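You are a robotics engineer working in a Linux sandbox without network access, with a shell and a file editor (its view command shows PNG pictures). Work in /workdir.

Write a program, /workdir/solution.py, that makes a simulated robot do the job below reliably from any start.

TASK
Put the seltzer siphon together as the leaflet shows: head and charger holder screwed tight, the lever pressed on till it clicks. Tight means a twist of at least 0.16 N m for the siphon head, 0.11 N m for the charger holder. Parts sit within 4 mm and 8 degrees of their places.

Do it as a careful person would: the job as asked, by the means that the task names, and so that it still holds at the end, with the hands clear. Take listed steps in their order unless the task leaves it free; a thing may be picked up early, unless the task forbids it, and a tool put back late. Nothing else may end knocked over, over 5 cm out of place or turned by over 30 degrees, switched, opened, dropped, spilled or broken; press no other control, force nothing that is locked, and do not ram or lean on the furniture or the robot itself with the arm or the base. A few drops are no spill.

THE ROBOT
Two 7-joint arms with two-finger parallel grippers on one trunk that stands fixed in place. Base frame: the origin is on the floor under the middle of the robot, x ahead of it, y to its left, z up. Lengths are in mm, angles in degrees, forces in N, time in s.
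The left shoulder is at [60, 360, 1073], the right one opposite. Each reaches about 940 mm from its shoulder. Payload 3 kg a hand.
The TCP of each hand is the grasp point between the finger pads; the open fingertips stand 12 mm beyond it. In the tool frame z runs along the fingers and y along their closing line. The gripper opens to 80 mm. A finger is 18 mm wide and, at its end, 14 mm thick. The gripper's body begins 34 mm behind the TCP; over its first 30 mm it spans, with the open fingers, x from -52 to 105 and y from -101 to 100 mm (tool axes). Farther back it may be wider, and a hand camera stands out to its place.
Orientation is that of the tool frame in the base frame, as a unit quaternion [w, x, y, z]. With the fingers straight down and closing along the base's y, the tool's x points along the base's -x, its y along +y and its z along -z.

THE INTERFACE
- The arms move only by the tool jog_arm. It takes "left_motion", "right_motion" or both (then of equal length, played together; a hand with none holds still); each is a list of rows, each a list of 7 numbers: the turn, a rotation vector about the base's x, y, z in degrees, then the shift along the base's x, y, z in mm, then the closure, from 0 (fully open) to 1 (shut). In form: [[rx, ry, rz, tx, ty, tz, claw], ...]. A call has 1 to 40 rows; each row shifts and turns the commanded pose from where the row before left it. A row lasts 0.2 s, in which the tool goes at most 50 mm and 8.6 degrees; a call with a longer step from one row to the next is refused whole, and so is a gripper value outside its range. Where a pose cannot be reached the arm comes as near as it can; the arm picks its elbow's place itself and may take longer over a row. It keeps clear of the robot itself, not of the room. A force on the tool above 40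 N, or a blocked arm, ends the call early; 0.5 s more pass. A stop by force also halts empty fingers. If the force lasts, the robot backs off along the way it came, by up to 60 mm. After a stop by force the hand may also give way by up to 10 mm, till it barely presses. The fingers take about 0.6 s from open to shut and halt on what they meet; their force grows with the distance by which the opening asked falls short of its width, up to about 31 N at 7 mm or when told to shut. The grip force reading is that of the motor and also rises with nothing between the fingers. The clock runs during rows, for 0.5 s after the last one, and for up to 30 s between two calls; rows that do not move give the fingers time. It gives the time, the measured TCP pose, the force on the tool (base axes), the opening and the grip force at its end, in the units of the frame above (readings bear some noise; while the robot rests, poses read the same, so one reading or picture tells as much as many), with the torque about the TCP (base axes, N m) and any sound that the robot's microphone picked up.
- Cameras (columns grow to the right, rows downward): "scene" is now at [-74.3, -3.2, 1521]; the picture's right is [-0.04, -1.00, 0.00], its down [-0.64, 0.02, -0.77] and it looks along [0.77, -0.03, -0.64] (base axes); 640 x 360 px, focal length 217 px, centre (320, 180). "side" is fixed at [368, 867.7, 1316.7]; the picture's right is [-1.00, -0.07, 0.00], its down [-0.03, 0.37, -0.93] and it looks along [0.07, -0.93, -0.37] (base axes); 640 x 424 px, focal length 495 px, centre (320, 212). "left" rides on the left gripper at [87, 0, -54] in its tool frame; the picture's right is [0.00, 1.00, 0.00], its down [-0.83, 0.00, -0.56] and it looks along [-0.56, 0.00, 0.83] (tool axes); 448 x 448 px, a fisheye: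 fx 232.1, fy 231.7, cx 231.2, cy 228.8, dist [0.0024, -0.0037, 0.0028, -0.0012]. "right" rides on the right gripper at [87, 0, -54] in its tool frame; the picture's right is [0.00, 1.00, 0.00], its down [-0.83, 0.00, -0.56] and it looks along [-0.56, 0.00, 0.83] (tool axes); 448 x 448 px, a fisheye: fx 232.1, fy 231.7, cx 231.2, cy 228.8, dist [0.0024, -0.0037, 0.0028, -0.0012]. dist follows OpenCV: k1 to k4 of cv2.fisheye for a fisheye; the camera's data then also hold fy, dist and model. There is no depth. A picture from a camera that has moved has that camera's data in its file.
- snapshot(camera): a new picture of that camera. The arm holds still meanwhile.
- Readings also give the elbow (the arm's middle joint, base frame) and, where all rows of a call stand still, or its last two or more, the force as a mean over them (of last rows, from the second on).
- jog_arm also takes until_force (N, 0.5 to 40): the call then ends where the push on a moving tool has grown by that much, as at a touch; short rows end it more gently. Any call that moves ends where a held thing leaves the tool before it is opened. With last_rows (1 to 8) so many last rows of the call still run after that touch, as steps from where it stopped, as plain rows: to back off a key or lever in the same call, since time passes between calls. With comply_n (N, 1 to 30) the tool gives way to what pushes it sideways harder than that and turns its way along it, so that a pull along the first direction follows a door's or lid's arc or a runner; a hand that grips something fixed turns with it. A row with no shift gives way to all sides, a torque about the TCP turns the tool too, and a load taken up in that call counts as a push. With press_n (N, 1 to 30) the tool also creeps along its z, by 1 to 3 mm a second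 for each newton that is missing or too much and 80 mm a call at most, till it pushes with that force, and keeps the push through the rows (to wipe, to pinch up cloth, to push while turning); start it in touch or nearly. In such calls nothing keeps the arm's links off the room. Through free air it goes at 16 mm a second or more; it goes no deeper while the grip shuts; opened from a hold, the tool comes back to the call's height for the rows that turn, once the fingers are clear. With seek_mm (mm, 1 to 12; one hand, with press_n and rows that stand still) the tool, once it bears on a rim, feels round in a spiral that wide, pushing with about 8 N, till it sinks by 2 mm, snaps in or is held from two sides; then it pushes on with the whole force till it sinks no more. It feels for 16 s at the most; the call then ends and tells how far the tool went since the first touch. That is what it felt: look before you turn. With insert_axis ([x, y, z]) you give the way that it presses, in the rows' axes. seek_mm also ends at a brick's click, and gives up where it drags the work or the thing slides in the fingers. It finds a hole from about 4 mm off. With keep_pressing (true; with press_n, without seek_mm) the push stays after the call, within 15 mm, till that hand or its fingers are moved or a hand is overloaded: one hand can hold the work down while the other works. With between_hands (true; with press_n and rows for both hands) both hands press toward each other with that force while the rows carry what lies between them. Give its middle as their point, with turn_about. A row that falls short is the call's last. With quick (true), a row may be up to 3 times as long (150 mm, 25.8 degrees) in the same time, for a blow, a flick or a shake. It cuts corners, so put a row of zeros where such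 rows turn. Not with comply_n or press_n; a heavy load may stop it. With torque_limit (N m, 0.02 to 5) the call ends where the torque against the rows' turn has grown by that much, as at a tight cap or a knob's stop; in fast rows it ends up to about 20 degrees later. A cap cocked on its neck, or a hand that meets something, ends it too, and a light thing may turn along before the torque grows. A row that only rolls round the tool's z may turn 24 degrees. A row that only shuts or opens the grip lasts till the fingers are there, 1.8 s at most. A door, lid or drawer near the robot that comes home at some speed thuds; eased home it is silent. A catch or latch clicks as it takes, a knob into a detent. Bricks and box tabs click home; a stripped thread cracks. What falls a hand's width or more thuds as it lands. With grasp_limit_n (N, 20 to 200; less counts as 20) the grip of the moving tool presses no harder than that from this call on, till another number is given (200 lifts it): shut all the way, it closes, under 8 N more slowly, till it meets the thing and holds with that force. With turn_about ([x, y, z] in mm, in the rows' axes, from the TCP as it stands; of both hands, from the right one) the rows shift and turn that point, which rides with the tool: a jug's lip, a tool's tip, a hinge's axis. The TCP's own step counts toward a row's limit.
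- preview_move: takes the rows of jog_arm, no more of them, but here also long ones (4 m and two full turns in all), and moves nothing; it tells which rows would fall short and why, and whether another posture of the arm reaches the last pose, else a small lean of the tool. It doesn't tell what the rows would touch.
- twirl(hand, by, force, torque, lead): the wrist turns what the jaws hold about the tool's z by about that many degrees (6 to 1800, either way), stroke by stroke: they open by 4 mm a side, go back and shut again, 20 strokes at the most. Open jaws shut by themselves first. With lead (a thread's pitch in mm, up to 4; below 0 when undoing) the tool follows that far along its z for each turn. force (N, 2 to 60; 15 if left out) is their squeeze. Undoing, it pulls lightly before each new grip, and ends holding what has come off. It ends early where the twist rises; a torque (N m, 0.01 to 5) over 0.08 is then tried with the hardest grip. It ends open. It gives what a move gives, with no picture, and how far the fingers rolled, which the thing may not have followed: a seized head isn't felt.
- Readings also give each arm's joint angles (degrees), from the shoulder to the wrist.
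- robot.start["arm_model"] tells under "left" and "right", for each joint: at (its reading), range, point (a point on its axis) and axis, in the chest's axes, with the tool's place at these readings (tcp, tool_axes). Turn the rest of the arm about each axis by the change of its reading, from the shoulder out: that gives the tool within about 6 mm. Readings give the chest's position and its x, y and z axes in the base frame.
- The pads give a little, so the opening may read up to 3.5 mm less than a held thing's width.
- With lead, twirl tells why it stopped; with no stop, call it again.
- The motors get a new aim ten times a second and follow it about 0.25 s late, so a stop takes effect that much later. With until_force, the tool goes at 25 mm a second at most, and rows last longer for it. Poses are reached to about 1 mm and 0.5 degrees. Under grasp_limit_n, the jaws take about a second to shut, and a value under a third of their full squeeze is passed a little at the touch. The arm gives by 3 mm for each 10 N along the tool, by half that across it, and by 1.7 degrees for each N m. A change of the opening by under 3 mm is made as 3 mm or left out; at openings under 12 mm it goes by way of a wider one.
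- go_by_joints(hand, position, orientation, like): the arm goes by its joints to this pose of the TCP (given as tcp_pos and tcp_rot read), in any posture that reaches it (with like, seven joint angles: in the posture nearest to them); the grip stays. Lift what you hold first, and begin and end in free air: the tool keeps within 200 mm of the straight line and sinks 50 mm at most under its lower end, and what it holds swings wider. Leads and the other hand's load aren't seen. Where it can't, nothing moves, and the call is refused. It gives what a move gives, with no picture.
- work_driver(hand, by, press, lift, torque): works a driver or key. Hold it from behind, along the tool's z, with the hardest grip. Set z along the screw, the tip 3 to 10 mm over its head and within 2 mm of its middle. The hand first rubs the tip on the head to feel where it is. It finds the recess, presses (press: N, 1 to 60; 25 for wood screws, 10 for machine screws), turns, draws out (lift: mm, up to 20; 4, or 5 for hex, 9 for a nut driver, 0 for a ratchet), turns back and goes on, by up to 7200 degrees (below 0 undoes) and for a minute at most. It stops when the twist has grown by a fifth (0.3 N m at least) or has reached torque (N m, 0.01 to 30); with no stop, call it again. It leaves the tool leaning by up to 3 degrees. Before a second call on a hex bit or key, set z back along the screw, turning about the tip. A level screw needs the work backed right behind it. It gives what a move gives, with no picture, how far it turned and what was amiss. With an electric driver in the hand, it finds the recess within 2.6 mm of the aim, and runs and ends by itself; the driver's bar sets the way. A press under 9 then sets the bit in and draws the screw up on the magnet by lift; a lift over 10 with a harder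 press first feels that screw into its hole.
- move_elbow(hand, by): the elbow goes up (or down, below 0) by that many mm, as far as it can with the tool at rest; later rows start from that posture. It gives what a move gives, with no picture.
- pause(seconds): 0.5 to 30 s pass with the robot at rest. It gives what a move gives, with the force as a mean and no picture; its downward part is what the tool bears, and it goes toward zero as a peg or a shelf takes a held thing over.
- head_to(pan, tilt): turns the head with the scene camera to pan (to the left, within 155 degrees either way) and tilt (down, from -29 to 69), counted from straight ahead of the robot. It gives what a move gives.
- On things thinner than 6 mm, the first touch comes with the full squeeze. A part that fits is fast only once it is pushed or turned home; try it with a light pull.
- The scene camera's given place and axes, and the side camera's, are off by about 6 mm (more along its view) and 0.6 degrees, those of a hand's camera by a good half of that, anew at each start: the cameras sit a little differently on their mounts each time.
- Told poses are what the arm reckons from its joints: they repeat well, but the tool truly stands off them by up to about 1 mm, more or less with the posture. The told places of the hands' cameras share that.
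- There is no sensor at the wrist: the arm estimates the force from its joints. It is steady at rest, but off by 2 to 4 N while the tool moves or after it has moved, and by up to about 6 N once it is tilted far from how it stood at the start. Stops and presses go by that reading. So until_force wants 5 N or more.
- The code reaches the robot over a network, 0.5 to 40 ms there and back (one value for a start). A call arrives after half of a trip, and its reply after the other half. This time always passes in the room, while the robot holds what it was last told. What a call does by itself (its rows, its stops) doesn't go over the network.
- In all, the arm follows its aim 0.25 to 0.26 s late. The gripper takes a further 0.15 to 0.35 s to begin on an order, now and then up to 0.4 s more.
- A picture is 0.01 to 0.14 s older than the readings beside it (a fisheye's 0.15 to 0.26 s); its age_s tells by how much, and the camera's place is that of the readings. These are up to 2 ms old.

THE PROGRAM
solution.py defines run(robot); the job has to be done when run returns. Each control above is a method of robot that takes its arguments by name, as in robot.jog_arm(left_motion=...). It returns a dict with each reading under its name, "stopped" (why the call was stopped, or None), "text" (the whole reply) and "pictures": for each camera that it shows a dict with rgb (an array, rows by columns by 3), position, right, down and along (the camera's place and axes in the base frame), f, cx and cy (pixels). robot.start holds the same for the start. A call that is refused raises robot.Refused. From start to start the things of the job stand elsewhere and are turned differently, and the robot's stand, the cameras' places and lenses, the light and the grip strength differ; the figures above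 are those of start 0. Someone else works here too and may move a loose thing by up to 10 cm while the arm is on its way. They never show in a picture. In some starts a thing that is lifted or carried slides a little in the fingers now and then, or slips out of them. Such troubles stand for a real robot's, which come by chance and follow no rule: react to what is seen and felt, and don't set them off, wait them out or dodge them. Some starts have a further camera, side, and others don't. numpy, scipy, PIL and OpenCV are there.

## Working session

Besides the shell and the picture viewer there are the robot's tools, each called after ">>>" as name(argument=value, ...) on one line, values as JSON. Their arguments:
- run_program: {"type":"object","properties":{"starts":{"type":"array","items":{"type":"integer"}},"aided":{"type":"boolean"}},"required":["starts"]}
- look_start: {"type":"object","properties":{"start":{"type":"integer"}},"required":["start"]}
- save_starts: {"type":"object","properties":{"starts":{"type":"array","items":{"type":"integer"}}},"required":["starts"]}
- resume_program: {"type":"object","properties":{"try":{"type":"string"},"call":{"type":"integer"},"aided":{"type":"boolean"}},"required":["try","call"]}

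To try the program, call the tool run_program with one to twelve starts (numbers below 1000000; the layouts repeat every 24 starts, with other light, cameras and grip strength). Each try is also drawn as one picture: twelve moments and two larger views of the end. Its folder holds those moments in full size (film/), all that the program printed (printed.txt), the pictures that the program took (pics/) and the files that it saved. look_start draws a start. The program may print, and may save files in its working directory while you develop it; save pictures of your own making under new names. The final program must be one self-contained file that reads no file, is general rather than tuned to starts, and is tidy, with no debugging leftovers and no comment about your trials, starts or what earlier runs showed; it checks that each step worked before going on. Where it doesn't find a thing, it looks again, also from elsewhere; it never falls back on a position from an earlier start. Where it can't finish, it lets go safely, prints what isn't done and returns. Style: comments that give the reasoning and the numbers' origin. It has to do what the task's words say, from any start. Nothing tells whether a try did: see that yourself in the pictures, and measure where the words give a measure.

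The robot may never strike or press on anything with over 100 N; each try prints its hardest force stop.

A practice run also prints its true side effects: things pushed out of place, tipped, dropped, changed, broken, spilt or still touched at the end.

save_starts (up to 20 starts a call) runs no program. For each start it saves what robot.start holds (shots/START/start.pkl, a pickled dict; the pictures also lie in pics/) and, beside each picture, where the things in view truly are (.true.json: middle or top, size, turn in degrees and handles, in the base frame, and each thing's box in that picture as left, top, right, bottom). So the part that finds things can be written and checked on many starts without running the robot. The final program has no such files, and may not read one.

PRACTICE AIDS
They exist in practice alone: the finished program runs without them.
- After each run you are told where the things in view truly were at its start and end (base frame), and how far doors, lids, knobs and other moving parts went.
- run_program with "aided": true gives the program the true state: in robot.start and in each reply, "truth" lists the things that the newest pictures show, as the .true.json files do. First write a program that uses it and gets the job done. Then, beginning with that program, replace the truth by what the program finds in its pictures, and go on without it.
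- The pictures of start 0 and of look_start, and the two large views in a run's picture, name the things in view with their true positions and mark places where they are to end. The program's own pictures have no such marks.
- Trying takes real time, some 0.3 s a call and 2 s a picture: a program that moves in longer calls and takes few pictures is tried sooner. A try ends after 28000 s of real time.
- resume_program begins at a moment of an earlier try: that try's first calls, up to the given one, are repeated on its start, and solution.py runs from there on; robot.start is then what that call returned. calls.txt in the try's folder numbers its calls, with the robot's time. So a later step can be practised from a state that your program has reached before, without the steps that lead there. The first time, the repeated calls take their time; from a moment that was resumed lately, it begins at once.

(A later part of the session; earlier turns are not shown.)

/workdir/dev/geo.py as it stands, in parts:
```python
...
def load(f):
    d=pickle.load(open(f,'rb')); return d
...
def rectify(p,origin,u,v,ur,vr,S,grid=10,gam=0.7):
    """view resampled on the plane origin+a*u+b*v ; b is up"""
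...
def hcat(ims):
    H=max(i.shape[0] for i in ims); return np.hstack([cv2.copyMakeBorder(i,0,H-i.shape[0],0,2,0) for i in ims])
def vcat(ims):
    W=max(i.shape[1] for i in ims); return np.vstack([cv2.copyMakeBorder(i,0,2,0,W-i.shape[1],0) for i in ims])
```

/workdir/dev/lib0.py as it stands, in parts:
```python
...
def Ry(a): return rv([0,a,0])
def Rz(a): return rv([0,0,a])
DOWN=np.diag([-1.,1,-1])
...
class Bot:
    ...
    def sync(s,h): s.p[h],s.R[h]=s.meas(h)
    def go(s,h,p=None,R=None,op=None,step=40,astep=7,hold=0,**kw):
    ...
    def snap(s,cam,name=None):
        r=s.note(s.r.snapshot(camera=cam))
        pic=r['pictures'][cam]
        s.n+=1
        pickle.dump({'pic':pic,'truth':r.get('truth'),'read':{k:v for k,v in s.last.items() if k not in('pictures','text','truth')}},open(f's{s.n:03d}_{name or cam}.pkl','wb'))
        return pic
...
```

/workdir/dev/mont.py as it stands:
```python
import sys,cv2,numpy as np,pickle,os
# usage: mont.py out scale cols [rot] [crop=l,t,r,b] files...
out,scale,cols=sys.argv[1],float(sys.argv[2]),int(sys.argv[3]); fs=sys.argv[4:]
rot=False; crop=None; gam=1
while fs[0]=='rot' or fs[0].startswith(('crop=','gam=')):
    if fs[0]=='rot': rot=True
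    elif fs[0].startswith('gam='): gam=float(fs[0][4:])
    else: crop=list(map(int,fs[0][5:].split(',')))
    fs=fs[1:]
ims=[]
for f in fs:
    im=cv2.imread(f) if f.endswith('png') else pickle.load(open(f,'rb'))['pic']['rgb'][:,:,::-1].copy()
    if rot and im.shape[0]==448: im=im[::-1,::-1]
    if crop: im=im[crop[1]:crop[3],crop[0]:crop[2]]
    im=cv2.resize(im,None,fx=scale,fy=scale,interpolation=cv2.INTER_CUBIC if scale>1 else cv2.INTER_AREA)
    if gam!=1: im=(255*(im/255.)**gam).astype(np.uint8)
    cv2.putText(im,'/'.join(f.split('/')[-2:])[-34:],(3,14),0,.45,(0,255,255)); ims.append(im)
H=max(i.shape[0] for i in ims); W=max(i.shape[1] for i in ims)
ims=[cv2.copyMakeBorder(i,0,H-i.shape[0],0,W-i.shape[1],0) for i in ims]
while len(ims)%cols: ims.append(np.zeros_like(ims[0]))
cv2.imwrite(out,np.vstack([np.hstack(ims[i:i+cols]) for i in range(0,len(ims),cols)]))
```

View /workdir/dev/v.png

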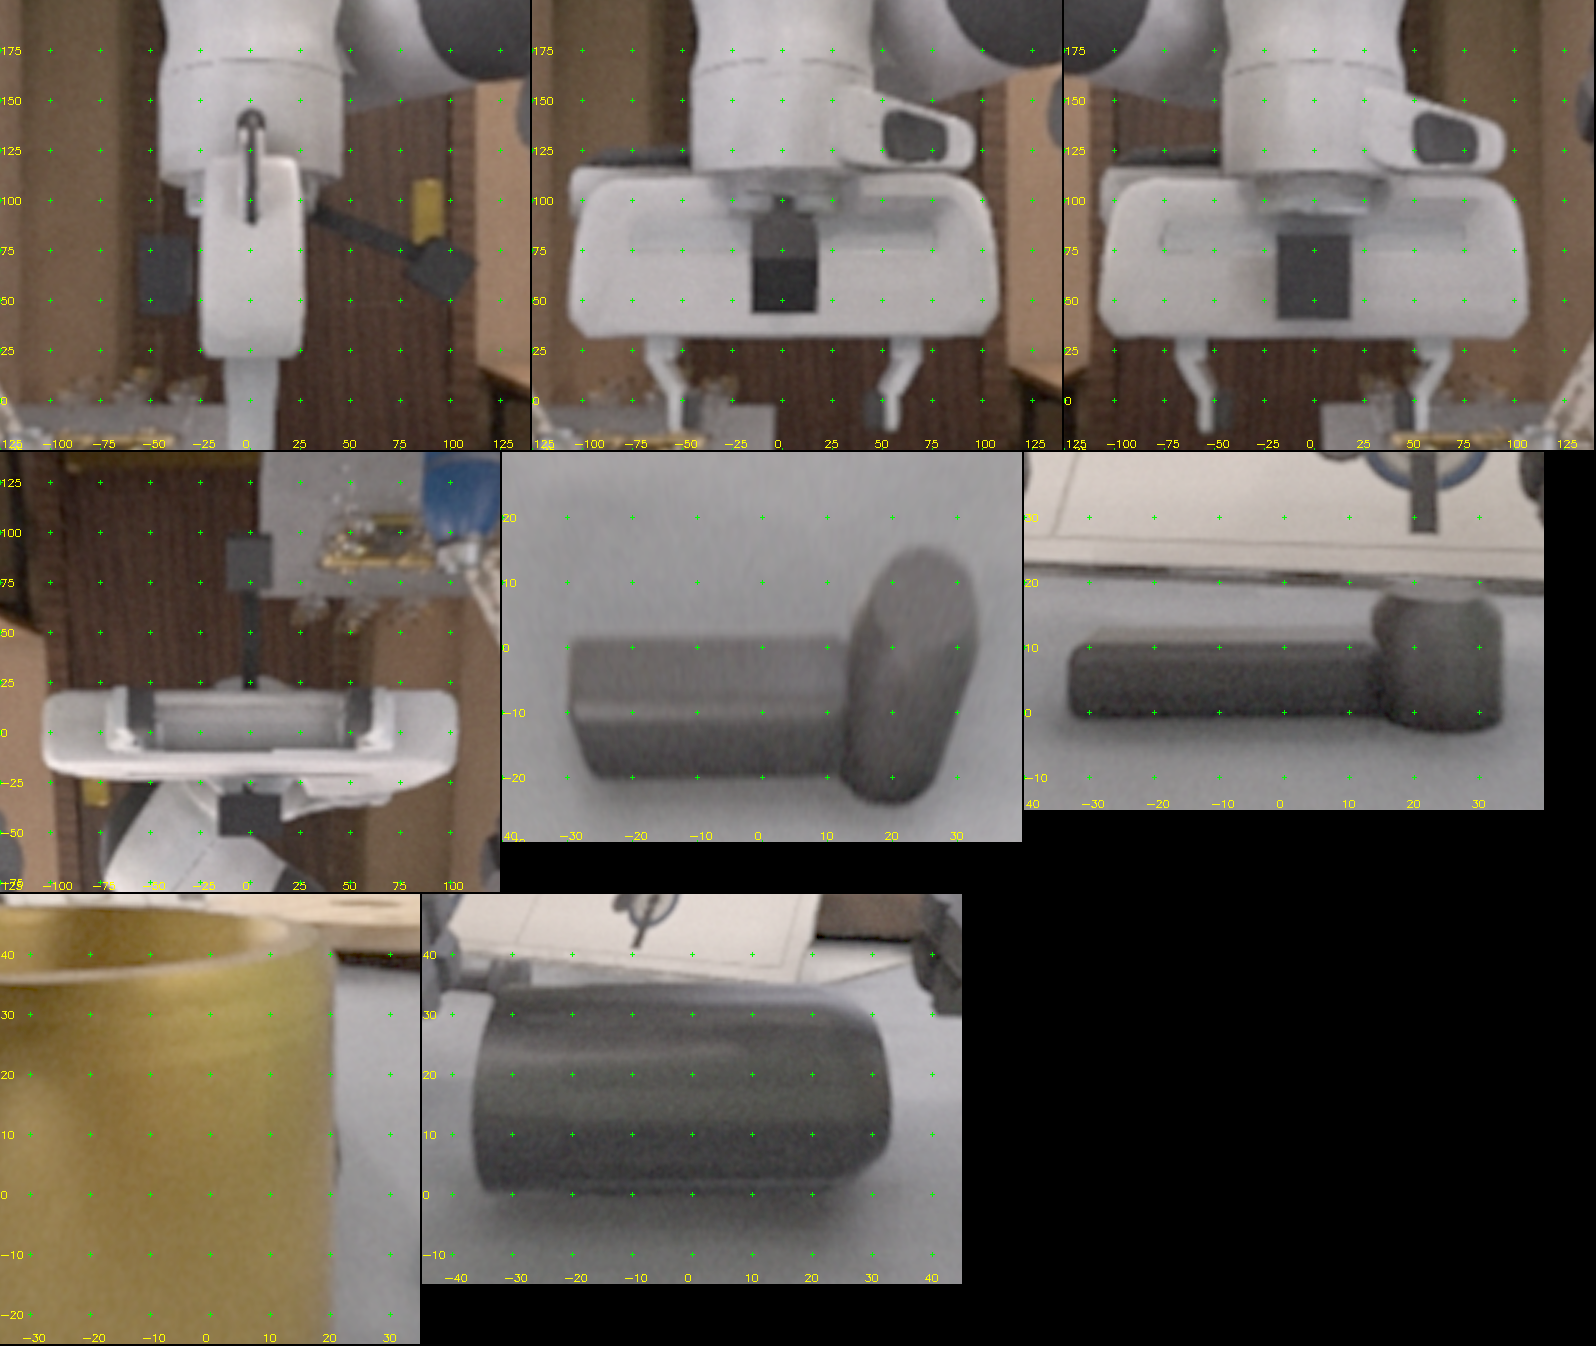

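View /workdir/dev/v2.png

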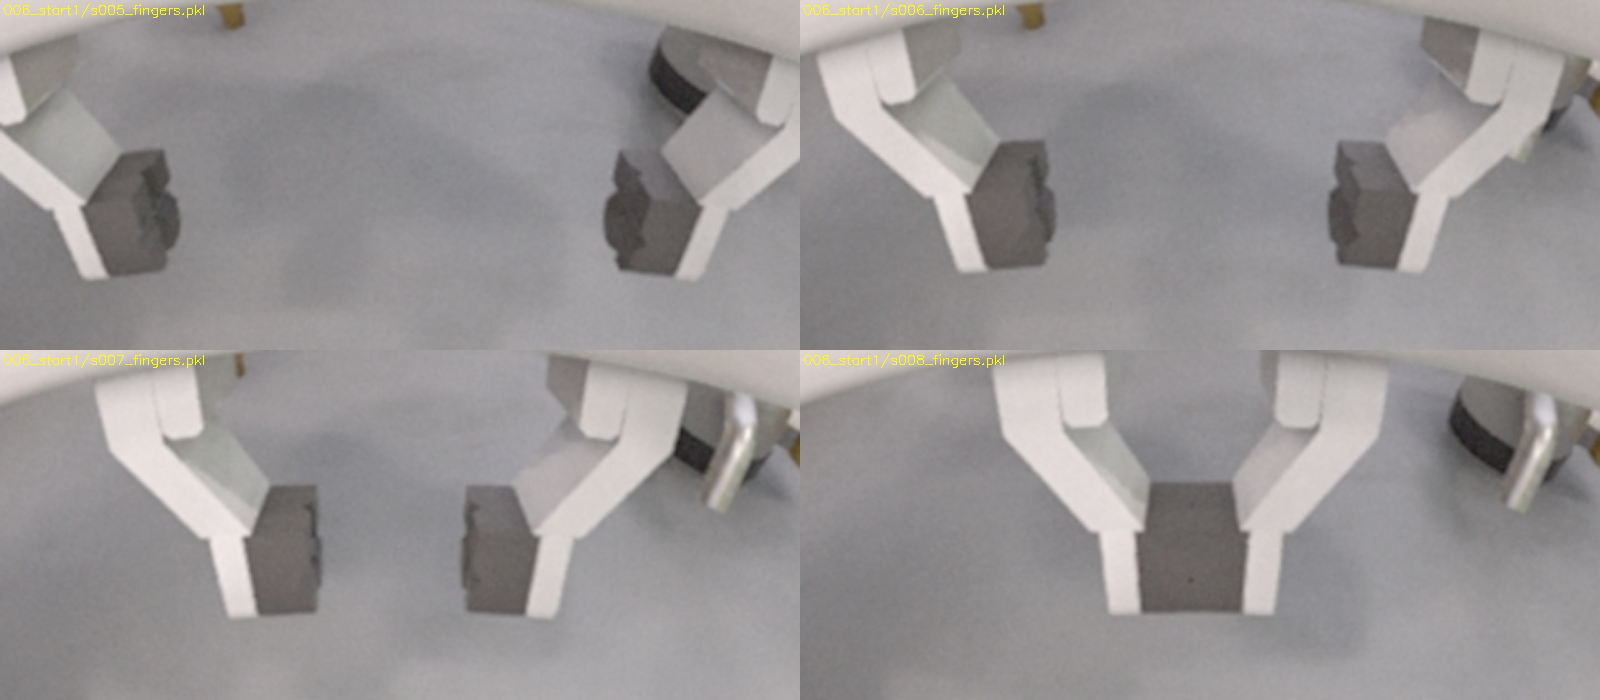

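```bash
cd /workdir; cat >> dev/lib0.py <<'E'
STD=('time','left_','right_','chest','head pan','left joints','right joints')
def extra(r): return ' | '.join(l for l in r['text'].split('\n') if not l.startswith(STD))
def tr(b,*names):
    b.snap('side')
    for n in names:
        for k,t in b.T.items():
            if n in k: print('  TRUE',k,t['centre'],t['yaw'],t['tilt'],t['foot_top_z'])
def brief(b,h,tag,r=None):
    l=b.last
    print(tag,l['time'],l[h+'_tcp_pos'],'F',l[h+'_contact_force'],'M',l[h+'_moment'],'op',l[h+'_opening'],l[h+'_grip_force'],extra(r or l))
def TR(yaw,tilt): return Rz(yaw)@Ry(-tilt)@DOWN
def V(*a): return np.array(a,float)
E
cat > dev/e4.py <<'E'
def run(robot):
    b=Bot(robot); T=b.T; h='left'
    B=V(*T['siphon body']['centre'][:2],0)
    Ro=TR(70,25); b.go('right',B+[-45,-125,1050],Ro); b.go('right',B+[-45,-125,930],Ro)
    def pick(name,z,R,zt,op,lift):
        c=V(*T[name]['centre'][:2],z)-R[:,2]*zt
        b.go(h,[c[0],c[1],1000],R,op=op); b.go(h,c+[0,0,25]); b.go(h,c,step=8); brief(b,h,'at '+name)
        b.go(h,op=0,hold=3); brief(b,h,'shut')
        b.go(h,c+[0,0,45],step=10); brief(b,h,'lift'); b.go(h,[c[0],c[1],lift])
        b.snap(h,'held')
    def place(z,R,zt,above,op):
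        c=B+[0,0,z]-R[:,2]*zt
        b.go(h,[c[0],c[1],b.p[h][2]],R); b.go(h,c+[0,0,above],hold=2); brief(b,h,'above')
        b.snap(h,'above'); b.snap('right','obs')
        r=b.go(h,c,step=5,until_force=6); brief(b,h,'down')
        b.go(h,op=op,hold=3); brief(b,h,'open')
        b.go(h,b.p[h]+[0,0,25]); b.snap(h,'after'); b.snap('right','obs')
        b.go(h,[c[0],c[1],1000])
    R=TR(-20,15)
    pick('neck sleeve',807,R,4,55,1010); place(908+2+10,R,4,55,45); tr(b,'body','sleeve')
    R=TR(-20,0)
    pick('red seal',752.5,R,8.5,55,1000); place(912+2.5+1.5,R,8.5,10,45); tr(b,'body','sleeve','seal')
    R=TR(-20,15)
    pick('riser tube',909,R,2,45,1130); place(917+2.5+11,R,2,170,35); tr(b,'body','sleeve','seal','tube')
    b.go('right',b.p['right']+[0,-50,120])
E
cat dev/lib0.py dev/e4.py > solution.py
```

```text
(no output)
```

>>> run_program(starts=[12], aided=true)

```text
start 12: the program ran to its end; ended at 63 s after 57 calls; force stops 0; side effects: ss riser is still touched; picture: runs/007_start12/film.png
truly, at the start (base frame, mm): siphon body middle [633.0, -67.0, 819.0], turned 149.0 degrees; neck sleeve middle [844.0, 221.0, 779.0], turned -69.0 degrees; red seal middle [765.0, 150.0, 752.0], turned -111.0 degrees; riser tube middle [864.0, 170.0, 825.0], turned -69.0 degrees; soda charger middle [612.0, 60.0, 762.0], turned 4.0 degrees; siphon head middle [747.0, -119.0, 762.0], turned -6.0 degrees; siphon lever middle [649.0, -197.0, 738.0], turned -134.0 degrees; charger holder middle [794.0, -255.0, 746.0], turned 88.0 degrees; drying peg middle [765.0, 150.0, 743.0], turned -111.0 degrees; gold-rimmed coupe middle [735.0, 455.0, 774.0], turned -90.0 degrees; dark shelf ring middle [660.0, -500.0, 747.0], turned -90.0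 degrees
truly, at the end (base frame, mm): siphon body middle [633.0, -67.0, 819.0], turned 149.0 degrees; neck sleeve middle [633.0, -67.0, 882.0], turned -63.0 degrees; red seal middle [631.0, -66.0, 914.0], turned -111.0 degrees; riser tube middle [634.0, -67.0, 950.0], turned -74.0 degrees; soda charger middle [612.0, 60.0, 762.0], turned 4.0 degrees; siphon head middle [747.0, -119.0, 762.0], turned -6.0 degrees; siphon lever middle [649.0, -197.0, 738.0], turned -134.0 degrees; charger holder middle [794.0, -255.0, 746.0], turned 88.0 degrees; drying peg middle [765.0, 150.0, 743.0], turned -111.0 degrees; dark shelf ring middle [660.0, -500.0, 747.0], turned -90.0 degrees; shelf rest middle [660.0, -500.0, 736.0], turned -90.0 degrees; drying block middle [864.0, 170.0, 750.0], turned -69.0 degrees
truly, parts that move: light switch rocker turns from -7 (shut) to 7 (open) degrees: 7 at the start, 7 to 7 on the way, 7 at the end
at neck sleeve 10.7 [842.9, 221.4, 811.7] F [0.5, -0.3, 0.8] M [0.2, 0.14, 0.02] op 54.9 0.1 
shut 12.7 [842.8, 221.5, 811.5] F [0.7, -0.3, 0.7] M [0.19, 0.15, 0.02] op 31.3 33.7 
lift 14.2 [842.8, 221.6, 856.3] F [-0.1, -0.9, -2.3] M [0.24, -0.01, -0.02] op 31.3 33.7 
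above 19.0 [632.5, -66.3, 979.3] F [1.3, -0.5, 0.5] M [0.23, 0.26, -0.01] op 31.3 34.0 
down 21.7 [632.0, -67.0, 924.4] F [-0.5, 0.4, 1.9] M [0.21, 0.09, 0.13] op 31.3 34.0 
open 23.3 [632.0, -67.0, 924.4] F [-0.5, 0.3, 2.1] M [0.22, 0.08, 0.13] op 45.3 0.0 
  TRUE siphon body [633.0, -67.0, 819.0] 149.0 0 [730.0, 908.0]
  TRUE neck sleeve [633.0, -67.0, 882.0] -63.0 0 [853.0, 912.0]
at red seal 30.1 [765.5, 149.9, 761.6] F [2.1, 1.3, 0.8] M [-0.02, 0.32, -0.09] op 55.2 0.1 
shut 32.0 [765.4, 149.9, 761.4] F [2.1, 1.3, 0.5] M [-0.02, 0.31, -0.09] op 31.9 34.3 
lift 33.6 [765.3, 150.0, 806.7] F [2.1, 0.3, -0.6] M [0.13, 0.18, -0.05] op 31.9 33.9 
above 38.7 [632.7, -67.2, 934.9] F [0.0, -1.2, 1.1] M [0.26, 0.07, 0.05] op 31.9 33.8 
down 39.7 [633.2, -67.3, 925.5] F [0.6, -0.2, 0.6] M [0.2, 0.2, 0.05] op 31.9 34.3 
open 41.2 [633.2, -67.3, 925.5] F [0.6, -0.2, 0.6] M [0.21, 0.2, 0.05] op 45.0 0.0 
  TRUE siphon body [633.0, -67.0, 819.0] 149.0 0 [730.0, 908.0]
  TRUE neck sleeve [633.0, -67.0, 882.0] -63.0 0 [853.0, 912.0]
  TRUE red seal [633.0, -67.0, 914.0] -111.0 0 [912.0, 917.0]
at riser tube 47.7 [863.3, 169.8, 911.4] F [1.2, -1.1, 2.1] M [0.2, 0.35, 0.03] op 45.0 0.1 
shut 49.6 [863.7, 169.6, 913.7] F [2.1, 0.2, 4.7] M [0.14, 0.32, -0.14] op 11.2 33.9 
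lift 51.1 [863.6, 170.4, 956.4] F [0.3, 0.4, -0.5] M [0.1, 0.13, -0.06] op 11.2 34.5 
above 56.9 [631.0, -66.2, 1082.9] F [1.3, -0.8, 1.2] M [0.19, 0.2, -0.03] op 10.8 33.7 
STOP stopped in row 2 (left hand): the force on the tool changed by as much as was asked; the commanded pose now lies on the row's line, as far along as the tool got
down 58.0 [631.1, -66.2, 1082.4] F [0.4, 0.2, 0.6] M [0.14, 0.1, -0.05] op 10.8 33.9 stopped in row 2 (left hand): the force on the tool changed by as much as was asked; the commanded pose now lies on the row's line, as far along as the tool got
open 59.7 [631.1, -66.3, 1082.4] F [0.3, 0.1, 0.8] M [0.14, 0.09, -0.05] op 35.0 0.1 
  TRUE siphon body [633.0, -67.0, 819.0] 149.0 0 [730.0, 908.0]
  TRUE neck sleeve [633.0, -67.0, 882.0] -63.0 0 [853.0, 912.0]
  TRUE red seal [631.0, -66.0, 914.0] -111.0 0 [912.0, 917.0]
  TRUE riser tube [634.0, -67.0, 951.0] -74.0 3 [861.0, 1041.0]
```

```bash
cd /workdir; python3 dev/mont.py dev/v.png 1.7 5 rot gam=0.7 crop=120,60,320,330 $(ls runs/007_start12/s*.pkl | grep -v side); tail -22 runs/007_start12/calls.txt | tr '\n' ';'
```

```text
36 42.0 s snapshot;37 42.9 s jog_arm;38 43.0 s snapshot;39 45.4 s jog_arm;40 46.4 s jog_arm;41 47.7 s jog_arm;42 49.6 s jog_arm;43 51.1 s jog_arm;44 53.2 s jog_arm;45 53.2 s snapshot;46 55.8 s jog_arm;47 56.9 s jog_arm;48 56.9 s snapshot;49 56.9 s snapshot;50 58.0 s jog_arm;51 59.7 s jog_arm;52 60.4 s jog_arm;53 60.4 s snapshot;54 60.4 s snapshot;55 61.6 s jog_arm;56 61.6 s snapshot;57 62.9 s jog_arm;
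```

View /workdir/dev/v.png

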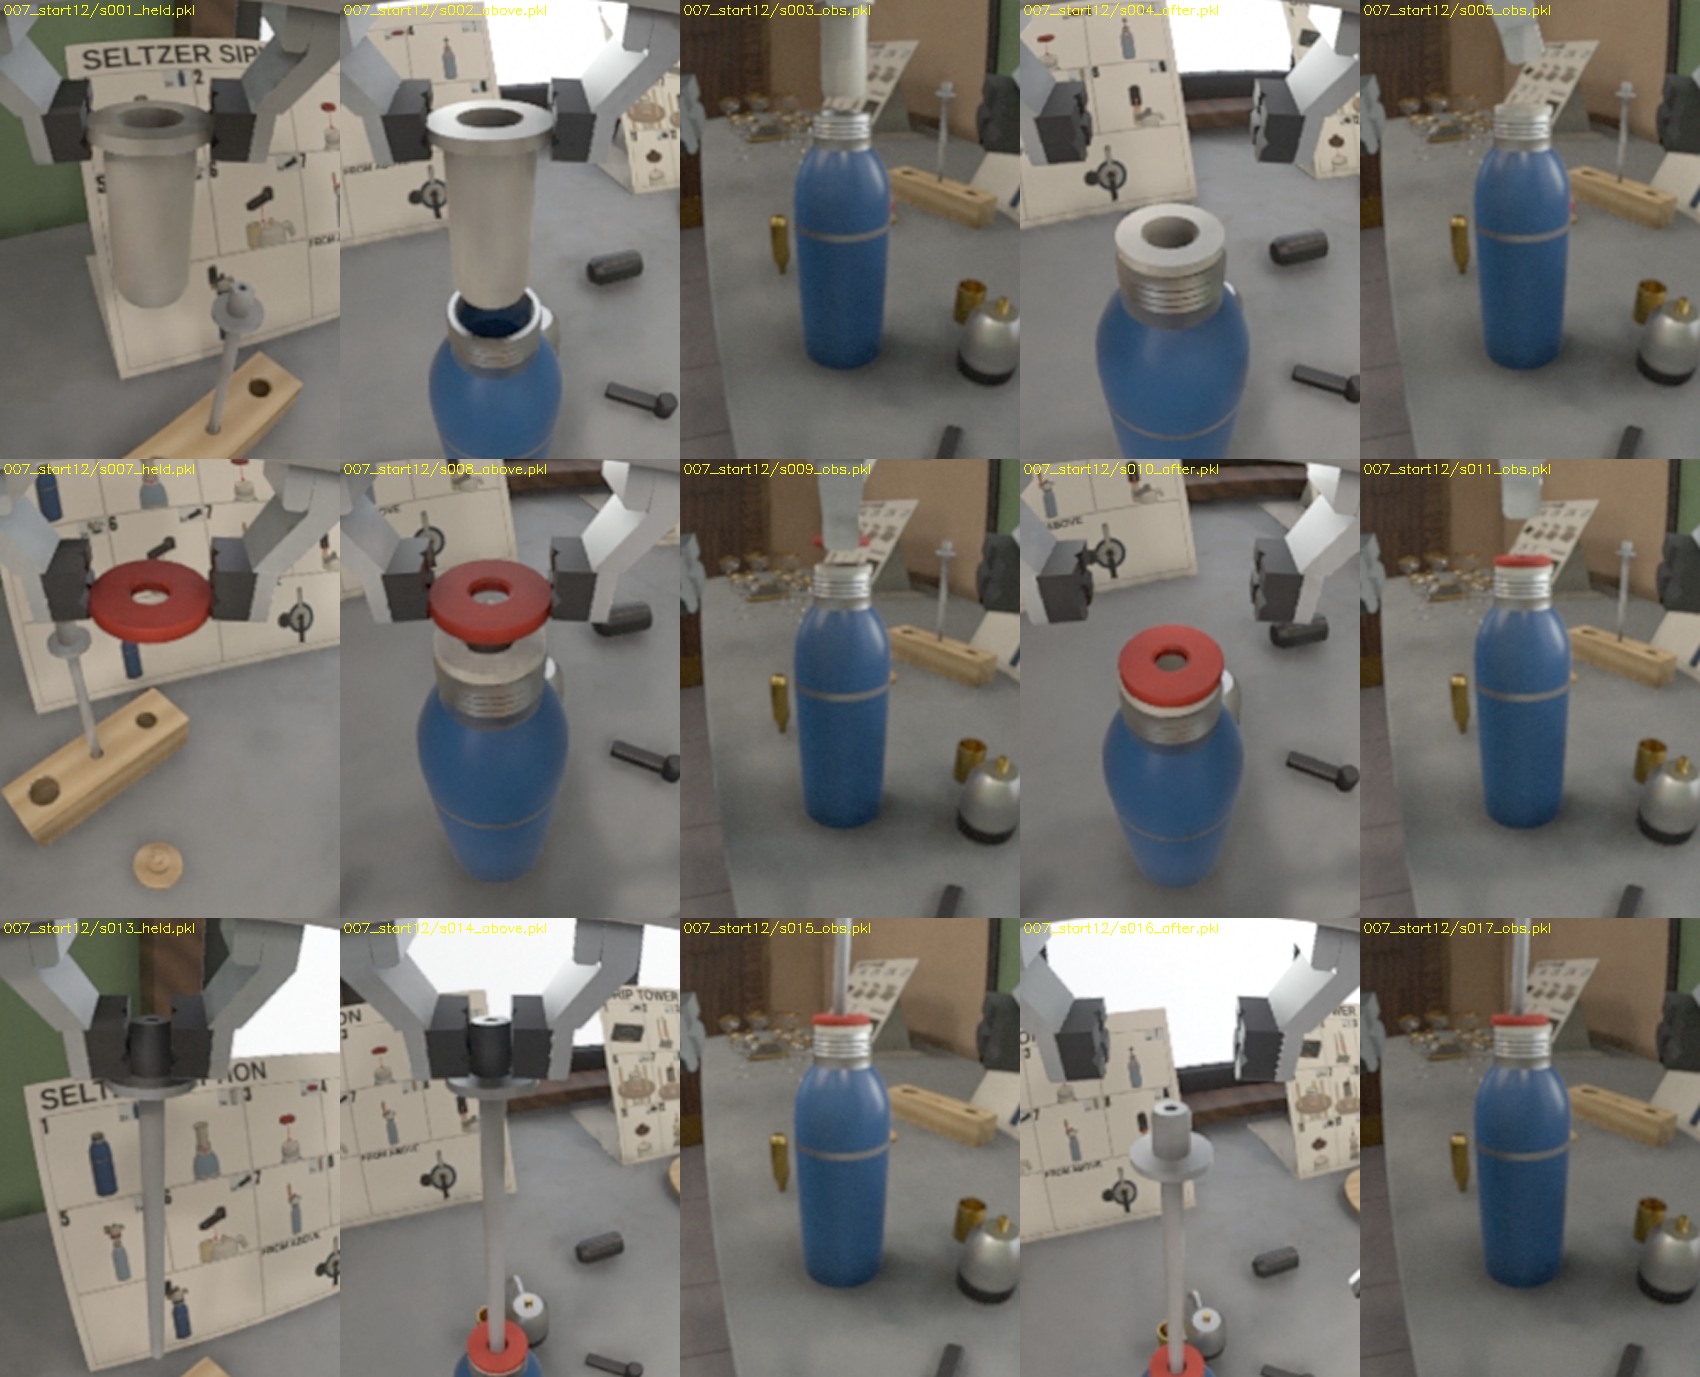

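```bash
cd /workdir; cat > dev/e5.py <<'E'
def run(robot):
    b=Bot(robot); T=b.T; h='left'
    for z in (1075,1060,1030,1000,970,950,942,938,936,934,932):
        b.go(h,[632,-67,z],step=5,hold=3); brief(b,h,'down %d'%z)
    b.go(h,op=35,hold=3); brief(b,h,'open')
    b.go(h,b.p[h]+[0,0,25]); b.snap(h,'after'); b.snap('right','obs')
    tr(b,'body','sleeve','seal','tube','head')
    b.go('left',[550,250,1050],DOWN)
    b.go('right',b.p['right']+[0,-50,120]); b.go('right',[600,-300,1050],DOWN)
    tr(b,'head')
E
cat dev/lib0.py dev/e5.py > solution.py
cat > dev/kin.py <<'E'
import numpy as np, pickle
from lib0 import *
class Arm:
    def __init__(s,m,chest=(0,0,1073)):
        s.q0=np.array(m['at']); s.rng=np.array(m['range']); s.pt=np.array(m['point'])+chest; s.ax=np.array(m['axis']); s.ax/=np.linalg.norm(s.ax,axis=1)[:,None]
        s.tcp=np.array(m['tcp'])+chest; s.R0=np.array(m['tool_axes']).T
    def fk(s,q):
        Rs=Rot.from_rotvec(s.ax*np.radians(q-s.q0)[:,None]).as_matrix()
        R=np.eye(3); t=np.zeros(3); P=[];A=[]
        for i in range(7):
            P.append(R@s.pt[i]+t); A.append(R@s.ax[i])
            t=t+R@(s.pt[i]-Rs[i]@s.pt[i]); R=R@Rs[i]
        return R@s.tcp+t,R@s.R0,np.array(P),np.array(A)
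    def ik(s,p,R,q,m=8,it=80):
        q=np.array(q,float); mid=s.rng.mean(1); half=(s.rng[:,1]-s.rng[:,0])/2
        for k in range(it):
            c,C,P,A=s.fk(q)
            e=np.r_[(p-c)/300,Rot.from_matrix(R@C.T).as_rotvec()]
            J=np.vstack([np.cross(A,c-P).T/300,A.T])
            Ji=J.T@np.linalg.inv(J@J.T+1e-3*np.eye(6))
            dq=np.degrees(Ji@e)+(np.eye(7)-Ji@J)@(-((q-mid)/half)**3*20)*(k<it-10)
            q=np.clip(q+dq*min(1,15/max(1e-9,abs(dq).max())),s.rng[:,0]+m,s.rng[:,1]-m)
        return q,np.linalg.norm(e)*300,P[3]
if __name__=='__main__':
    d=pickle.load(open('/workdir/shots/0/start.pkl','rb'))
    A=Arm(d['arm_model']['left']); rng=np.random.default_rng(0)
    for B in ([600,-30],[633,-67],[720,-72]):
      for flip in (0,180):
        for yaw in (-20,-45,-70,-90,-110):
            R=TR(yaw,90)@Rz(flip); p=V(*B,825); best=None
            for k in range(6):
                q,e,el=A.ik(p,R,[0,40,0,110,rng.uniform(-150,150),40,rng.uniform(-190,100)])
                mg=np.minimum(q-A.rng[:,0],A.rng[:,1]-q).min()
                if e<1 and (best is None or mg>best[0]): best=(round(mg),q.round(),el.round())
            print(B,flip,yaw,best)
E
cd dev; python3 kin.py
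```

```text
[600, -30] 0 -20 (26, array([  95.,   65.,  -51.,  116., -138.,   50., -154.]), array([  97.,   47., 1160.]))
[600, -30] 0 -45 None
[600, -30] 0 -70 (37, array([   5.,   47.,   20.,  114.,  125.,   66., -172.]), array([ 341.,  306., 1231.]))
[600, -30] 0 -90 (43, array([  -8.,   56.,   32.,  104.,   90.,   62., -158.]), array([ 365.,  357., 1191.]))
[600, -30] 0 -110 (36, array([  -5.,   63.,   29.,   90.,   67.,   75., -143.]), array([ 376.,  347., 1154.]))
[600, -30] 180 -20 (21, array([  81.,   53.,  -38.,  118., -143.,   60.,   15.]), array([ 154.,   79., 1212.]))
[600, -30] 180 -45 (17, array([-22.,  64.,  50., 118., 147.,  56., -31.]), array([ 369.,  416., 1163.]))
[600, -30] 180 -70 (40, array([-17.,  59.,  44., 112., 113.,  50.,   0.]), array([ 365.,  394., 1186.]))
[600, -30] 180 -90 (42, array([-10.,  57.,  34., 104.,  88.,  60.,  22.]), array([ 366.,  366., 1186.]))
[600, -30] 180 -110 (39, array([ 3., 60., 19., 89., 75., 80., 35.]), array([ 371.,  319., 1165.]))
[633, -67] 0 -20 (28, array([  91.,   69.,  -52.,  105., -136.,   45., -157.]), array([ 120.,   46., 1139.]))
[633, -67] 0 -45 None
[633, -67] 0 -70 None
[633, -67] 0 -90 (37, array([  -5.,   62.,   34.,   94.,   87.,   58., -154.]), array([ 374.,  339., 1161.]))
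[633, -67] 0 -110 (32, array([   3.,   67.,   25.,   77.,   70.,   77., -139.]), array([ 378.,  309., 1125.]))
[633, -67] 180 -20 (22, array([  79.,   57.,  -38.,  107., -142.,   54.,   12.]), array([ 169.,   75., 1189.]))
[633, -67] 180 -45 (15, array([-15.,  67.,  50., 108., 149.,  52., -30.]), array([ 377.,  381., 1149.]))
[633, -67] 180 -70 (36, array([-11.,  63.,  43., 102., 113.,  47.,   3.]), array([ 373.,  364., 1165.]))
[633, -67] 180 -90 (37, array([-4., 62., 33., 94., 88., 59., 26.]), array([ 373.,  337., 1162.]))
[633, -67] 180 -110 (33, array([ 7., 66., 19., 77., 75., 80., 41.]), array([ 375.,  295., 1130.]))
[720, -72] 0 -20 None
[720, -72] 0 -45 None
[720, -72] 0 -70 (33, array([   1.,   66.,   32.,   83.,  109.,   49., -161.]), array([ 376.,  313., 1140.]))
[720, -72] 0 -90 (28, array([   3.,   71.,   28.,   70.,   82.,   62., -140.]), array([ 381.,  306., 1105.]))
[720, -72] 0 -110 None
[720, -72] 180 -20 (20, array([  70.,   67.,  -41.,   89., -144.,   45.,   14.]), array([ 217.,   82., 1141.]))
[720, -72] 180 -45 (21, array([ -8.,  71.,  47.,  88., 143.,  43., -20.]), array([ 382.,  345., 1124.]))
[720, -72] 180 -70 (30, array([ -4.,  69.,  40.,  82., 103.,  44.,  18.]), array([ 381.,  331., 1127.]))
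[720, -72] 180 -90 (28, array([ 4., 71., 27., 70., 83., 63., 40.]), array([ 380.,  303., 1106.]))
[720, -72] 180 -110 None
```

>>> resume_program(try="007_start12", call=49, aided=true)

```text
start 12: the program ran to its end; ended at 87 s after 20 calls; force stops 0; side effects: none; picture: runs/008_start12/film.png
truly, at the start (base frame, mm): siphon body middle [633.0, -67.0, 819.0], turned 149.0 degrees; neck sleeve middle [844.0, 221.0, 779.0], turned -69.0 degrees; red seal middle [765.0, 150.0, 752.0], turned -111.0 degrees; riser tube middle [864.0, 170.0, 825.0], turned -69.0 degrees; soda charger middle [612.0, 60.0, 762.0], turned 4.0 degrees; siphon head middle [747.0, -119.0, 762.0], turned -6.0 degrees; siphon lever middle [649.0, -197.0, 738.0], turned -134.0 degrees; charger holder middle [794.0, -255.0, 746.0], turned 88.0 degrees; drying peg middle [765.0, 150.0, 743.0], turned -111.0 degrees; gold-rimmed coupe middle [735.0, 455.0, 774.0], turned -90.0 degrees; dark shelf ring middle [660.0, -500.0, 747.0], turned -90.0 degrees
truly, at the end (base frame, mm): siphon body middle [633.0, -67.0, 819.0], turned 149.0 degrees; neck sleeve middle [633.0, -68.0, 882.0], turned -61.0 degrees; red seal middle [635.0, -69.0, 914.0], turned -111.0 degrees; riser tube middle [634.0, -69.0, 848.0], turned -74.0 degrees; soda charger middle [612.0, 60.0, 762.0], turned 4.0 degrees; siphon head middle [747.0, -119.0, 762.0], turned -6.0 degrees; siphon lever middle [649.0, -197.0, 738.0], turned -134.0 degrees; charger holder middle [794.0, -255.0, 746.0], turned 88.0 degrees; dark shelf ring middle [660.0, -500.0, 747.0], turned -90.0 degrees; shelf rest middle [660.0, -500.0, 736.0], turned -90.0 degrees; gold-rimmed coupe middle [735.0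, 455.0, 774.0], turned -90.0 degrees; drying peg middle [765.0, 150.0, 743.0], turned -111.0 degrees; gold-rimmed coupe middle [635.0, 550.0, 774.0], turned -90.0 degrees; pale shelf ring middle [840.0, -500.0, 747.0], turned -90.0 degrees; drying block middle [864.0, 170.0, 750.0], turned -69.0 degrees; gold-rimmed coupe middle [735.0, 550.0, 774.0], turned -90.0 degrees
truly, parts that move: light switch rocker turns from -7 (shut) to 7 (open) degrees: 7 at the start, 7 to 7 on the way, 7 at the end
down 1075 58.5 [632.6, -67.2, 1080.0] F [-1.1, 0.5, 9.1] M [0.25, -0.09, 0.0] op 10.8 34.0 
down 1060 60.2 [632.3, -68.0, 1065.7] F [1.6, 0.7, 9.0] M [0.06, 0.2, -0.23] op 10.8 33.8 
down 1030 62.5 [632.8, -67.7, 1035.6] F [0.1, 0.4, 10.8] M [0.15, 0.3, 0.02] op 10.8 33.7 
down 1000 64.8 [632.7, -67.3, 1006.9] F [-1.5, 1.8, 13.8] M [0.18, 0.22, 0.13] op 10.8 34.6 
down 970 67.2 [632.4, -67.7, 975.9] F [-0.8, 1.2, 12.4] M [0.27, 0.23, 0.03] op 10.8 34.4 
down 950 69.1 [632.9, -67.7, 956.0] F [-1.4, 2.3, 10.3] M [0.16, 0.19, -0.02] op 10.8 34.1 
down 942 70.6 [633.0, -67.5, 947.6] F [0.4, 1.8, 10.6] M [0.2, 0.46, 0.0] op 10.8 33.7 
down 938 72.0 [632.4, -67.5, 943.8] F [-0.4, -0.3, 10.4] M [0.44, 0.3, 0.05] op 10.8 34.4 
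down 936 73.3 [632.9, -67.9, 941.8] F [-2.2, -0.2, 11.7] M [0.38, 0.17, 0.1] op 10.8 33.7 
down 934 74.6 [632.6, -67.5, 940.3] F [-2.1, 0.1, 11.6] M [0.22, 0.21, 0.13] op 10.8 33.8 
down 932 75.9 [632.7, -68.5, 937.8] F [0.8, 1.0, 12.7] M [0.25, 0.54, 0.03] op 10.8 34.0 
open 78.2 [632.7, -68.2, 937.6] F [1.7, 0.6, 1.9] M [0.16, 0.39, 0.01] op 35.0 0.1 
  TRUE siphon body [633.0, -67.0, 819.0] 149.0 0 [730.0, 908.0]
  TRUE neck sleeve [633.0, -68.0, 882.0] -61.0 0 [853.0, 912.0]
  TRUE red seal [635.0, -69.0, 914.0] -111.0 0 [912.0, 917.0]
  TRUE riser tube [634.0, -69.0, 848.0] -74.0 2 [759.0, 938.0]
  TRUE siphon head [747.0, -119.0, 762.0] -6.0 0 [730.0, 794.0]
  TRUE siphon head [747.0, -119.0, 762.0] -6.0 0 [730.0, 794.0]
```

```bash
cd /workdir; tail -3 runs/008_start12/calls.txt; cat > dev/e6.py <<'E'
def run(robot):
    b=Bot(robot); T=b.T; h='right'
    tr(b,'head')
    B=V(633,-67,0)
    # seat and centre the tube with an upright grip
    for yaw in (0,90):
        b.go(h,B+[0,0,980],TR(yaw,0),op=40); b.go(h,B+[0,0,935.5],step=10); b.go(h,op=0,hold=3); brief(b,h,'grip')
        b.go(h,hold=10,press_n=20); brief(b,h,'press')
        b.go(h,op=40,hold=3); brief(b,h,'open'); b.sync(h); b.go(h,B+[0,0,980]); brief(b,h,'up'); tr(b,'body','seal','tube')
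    t=T['siphon head']; H=V(*t['centre'][:2],0)-Rz(t['yaw'])@[20,15,0]; print(H)
    b.go(h,[H[0],H[1]-40,1000],TR(t['yaw']+90,0),op=80)
    R=TR(t['yaw']+90,25)
    b.go(h,[H[0]+45,H[1]-20,1000],R); b.go(h,[H[0]+45,H[1]-20,785],R); brief(b,h,'look'); b.snap(h,'head')
    b.go(h,[H[0]+45,H[1]-20,850],TR(t['yaw']+90,0));  b.go(h,[H[0]+45,H[1]+70,850]); b.snap(h,'head')
    b.go(h,[H[0]+45,H[1]-20,1000])
E
cat dev/lib0.py dev/e6.py > solution.py
```

```text
67 83.6 s jog_arm
68 87.1 s jog_arm
69 87.1 s snapshot
```

>>> resume_program(try="008_start12", call=69, aided=true)

```text
start 12: the program ran to its end; ended at 120 s after 23 calls; force stops 1, the hardest at 110 N; side effects: none; picture: runs/009_start12/film.png
truly, at the start (base frame, mm): siphon body middle [633.0, -67.0, 819.0], turned 149.0 degrees; neck sleeve middle [844.0, 221.0, 779.0], turned -69.0 degrees; red seal middle [765.0, 150.0, 752.0], turned -111.0 degrees; riser tube middle [864.0, 170.0, 825.0], turned -69.0 degrees; soda charger middle [612.0, 60.0, 762.0], turned 4.0 degrees; siphon head middle [747.0, -119.0, 762.0], turned -6.0 degrees; siphon lever middle [649.0, -197.0, 738.0], turned -134.0 degrees; charger holder middle [794.0, -255.0, 746.0], turned 88.0 degrees; drying peg middle [765.0, 150.0, 743.0], turned -111.0 degrees; gold-rimmed coupe middle [735.0, 455.0, 774.0], turned -90.0 degrees; dark shelf ring middle [660.0, -500.0, 747.0], turned -90.0 degrees
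truly, at the end (base frame, mm): siphon body middle [633.0, -67.0, 819.0], turned 149.0 degrees; neck sleeve middle [632.0, -67.0, 882.0], turned -60.0 degrees; red seal middle [631.0, -66.0, 914.0], turned -107.0 degrees; riser tube middle [632.0, -66.0, 846.0], turned -70.0 degrees; soda charger middle [612.0, 60.0, 762.0], turned 4.0 degrees; siphon head middle [747.0, -119.0, 762.0], turned -6.0 degrees; siphon lever middle [649.0, -197.0, 738.0], turned -134.0 degrees; charger holder middle [794.0, -255.0, 746.0], turned 88.0 degrees; leaflet middle [1044.0, 4.0, 863.0], turned -92.0 degrees; gold-rimmed coupe middle [735.0, 455.0, 774.0], turned -90.0 degrees; drying peg middle [765.0, 150.0, 743.0], turned -111.0 degrees; gold-rimmed coupe middle [635.0, 550.0, 774.0], turned -90.0 degrees; drying block middle [864.0, 170.0, 750.0], turned -69.0 degrees; pale shelf ring middle [840.0, -500.0, 747.0], turned -90.0 degrees; gold-rimmed coupe middle [735.0, 550.0, 774.0], turned -90.0 degrees; dark shelf ring middle [660.0, -500.0, 747.0], turned -90.0 degrees
  TRUE siphon head [747.0, -119.0, 762.0] -6.0 0 [730.0, 794.0]
grip 92.6 [633.0, -66.0, 935.3] F [0.8, 1.0, 0.1] M [-0.17, 0.23, 0.08] op 11.2 33.9 
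press 95.3 [633.9, -65.5, 933.1] F [-2.4, 0.3, 20.4] M [-0.27, -0.04, 0.1] op 11.2 34.3 
open 97.5 [634.8, -65.9, 933.1] F [-0.6, 0.7, 0.9] M [-0.17, 0.03, 0.09] op 40.3 0.1 
up 98.4 [631.1, -68.3, 968.8] F [0.9, -1.1, -0.2] M [0.04, 0.15, 0.13] op 40.3 0.0 
  TRUE siphon body [633.0, -67.0, 819.0] 149.0 0 [730.0, 908.0]
  TRUE red seal [636.0, -66.0, 914.0] -109.0 0 [912.0, 917.0]
  TRUE riser tube [637.0, -66.0, 846.0] -72.0 0 [757.0, 935.0]
grip 104.8 [630.6, -66.9, 924.9] F [-2.5, -0.6, 2.0] M [0.07, -0.14, 0.05] op 31.0 33.9 
press 107.5 [631.1, -66.6, 924.8] F [-5.6, -2.3, 19.8] M [0.03, 0.03, 0.01] op 31.0 33.6 
open 109.8 [631.1, -66.6, 924.8] F [-1.8, -1.3, 1.5] M [0.12, -0.15, 0.02] op 40.0 0.0 
up 110.7 [632.8, -68.0, 970.0] F [-0.3, -0.7, -2.3] M [0.09, 0.04, 0.11] op 40.0 0.1 
  TRUE siphon body [633.0, -67.0, 819.0] 149.0 0 [730.0, 908.0]
  TRUE red seal [631.0, -66.0, 914.0] -107.0 0 [912.0, 917.0]
  TRUE riser tube [632.0, -66.0, 846.0] -70.0 0 [757.0, 935.0]
[ 725.54163514 -131.82725917    0.        ]
STOP stopped in row 6 (right hand): the force on the tool passed its limit at 110 N (the readings are from after the stop); the commanded pose is now the measured one
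look 115.4 [770.0, -153.4, 795.0] F [-2.4, -1.8, 5.5] M [0.25, 0.15, -0.06] op 80.0 0.1 stops so far: 1, the hardest at 110 N | stopped in row 6 (right hand): the force on the tool passed its limit at 110 N (the readings are from after the stop); the commanded pose is now the measured one
```

```bash
cd /workdir/dev; cat ../runs/009_start12/calls.txt | tail -14 | tr '\n' ';'; python3 - <<'E'
from geo import *
from lib0 import *
import glob
def L(n,dz=0):
    p=load(n)['pic']; p['position']=p['position']+[0,0,dz]; return p
H=V(728,-274,0)-Rz(157)@[20,15,0]
u=Rz(157)@[1,0,0]; v=Rz(157)@[0,1,0]
a=[rectify(L('../runs/005_start1/s010_head.pkl',-4),H+[0,0,785],v,-u,(-35,65),(-75,35),5),
   rectify(L('../runs/005_start1/s011_head.pkl',-4),H+[0,0,730],v,[0,0,1],(-35,65),(-30,80),5)]
H2=V(844,-268,0)-Rz(149)@[20,15,0]; u=Rz(149)@[1,0,0]; v=Rz(149)@[0,1,0]
a.append(rectify(L('../runs/005_start1/s012_head.pkl',-4),H2+[0,0,730],v,[0,0,1],(-35,65),(-10,80),5))
b=[rectify(L('../runs/005_start1/s013_head.pkl',-4),H2+[0,0,730],-u,[0,0,1],(-75,45),(-10,80),5)]
H3=V(725.5,-131.8,0); u=Rz(-6)@[1,0,0]; v=Rz(-6)@[0,1,0]
F=sorted(glob.glob('../runs/009_start12/s*head.pkl'))
b.append(rectify(L(F[0]),H3+[0,0,730],u,[0,0,1],(-35,75),(-20,80),5))
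b.append(rectify(L(F[1]),H3+[0,0,785],u,v,(-35,75),(-35,65),5))
cv2.imwrite('v.png',vcat([hcat(a),hcat(b)]))
E
```

```text
79 103.1 s jog_arm;80 104.8 s jog_arm;81 107.5 s jog_arm;82 109.8 s jog_arm;83 110.7 s jog_arm;84 110.7 s snapshot;85 112.0 s jog_arm;86 113.5 s jog_arm;87 115.4 s jog_arm;88 115.4 s snapshot;89 116.8 s jog_arm;90 118.0 s jog_arm;91 118.0 s snapshot;92 119.5 s jog_arm;
```

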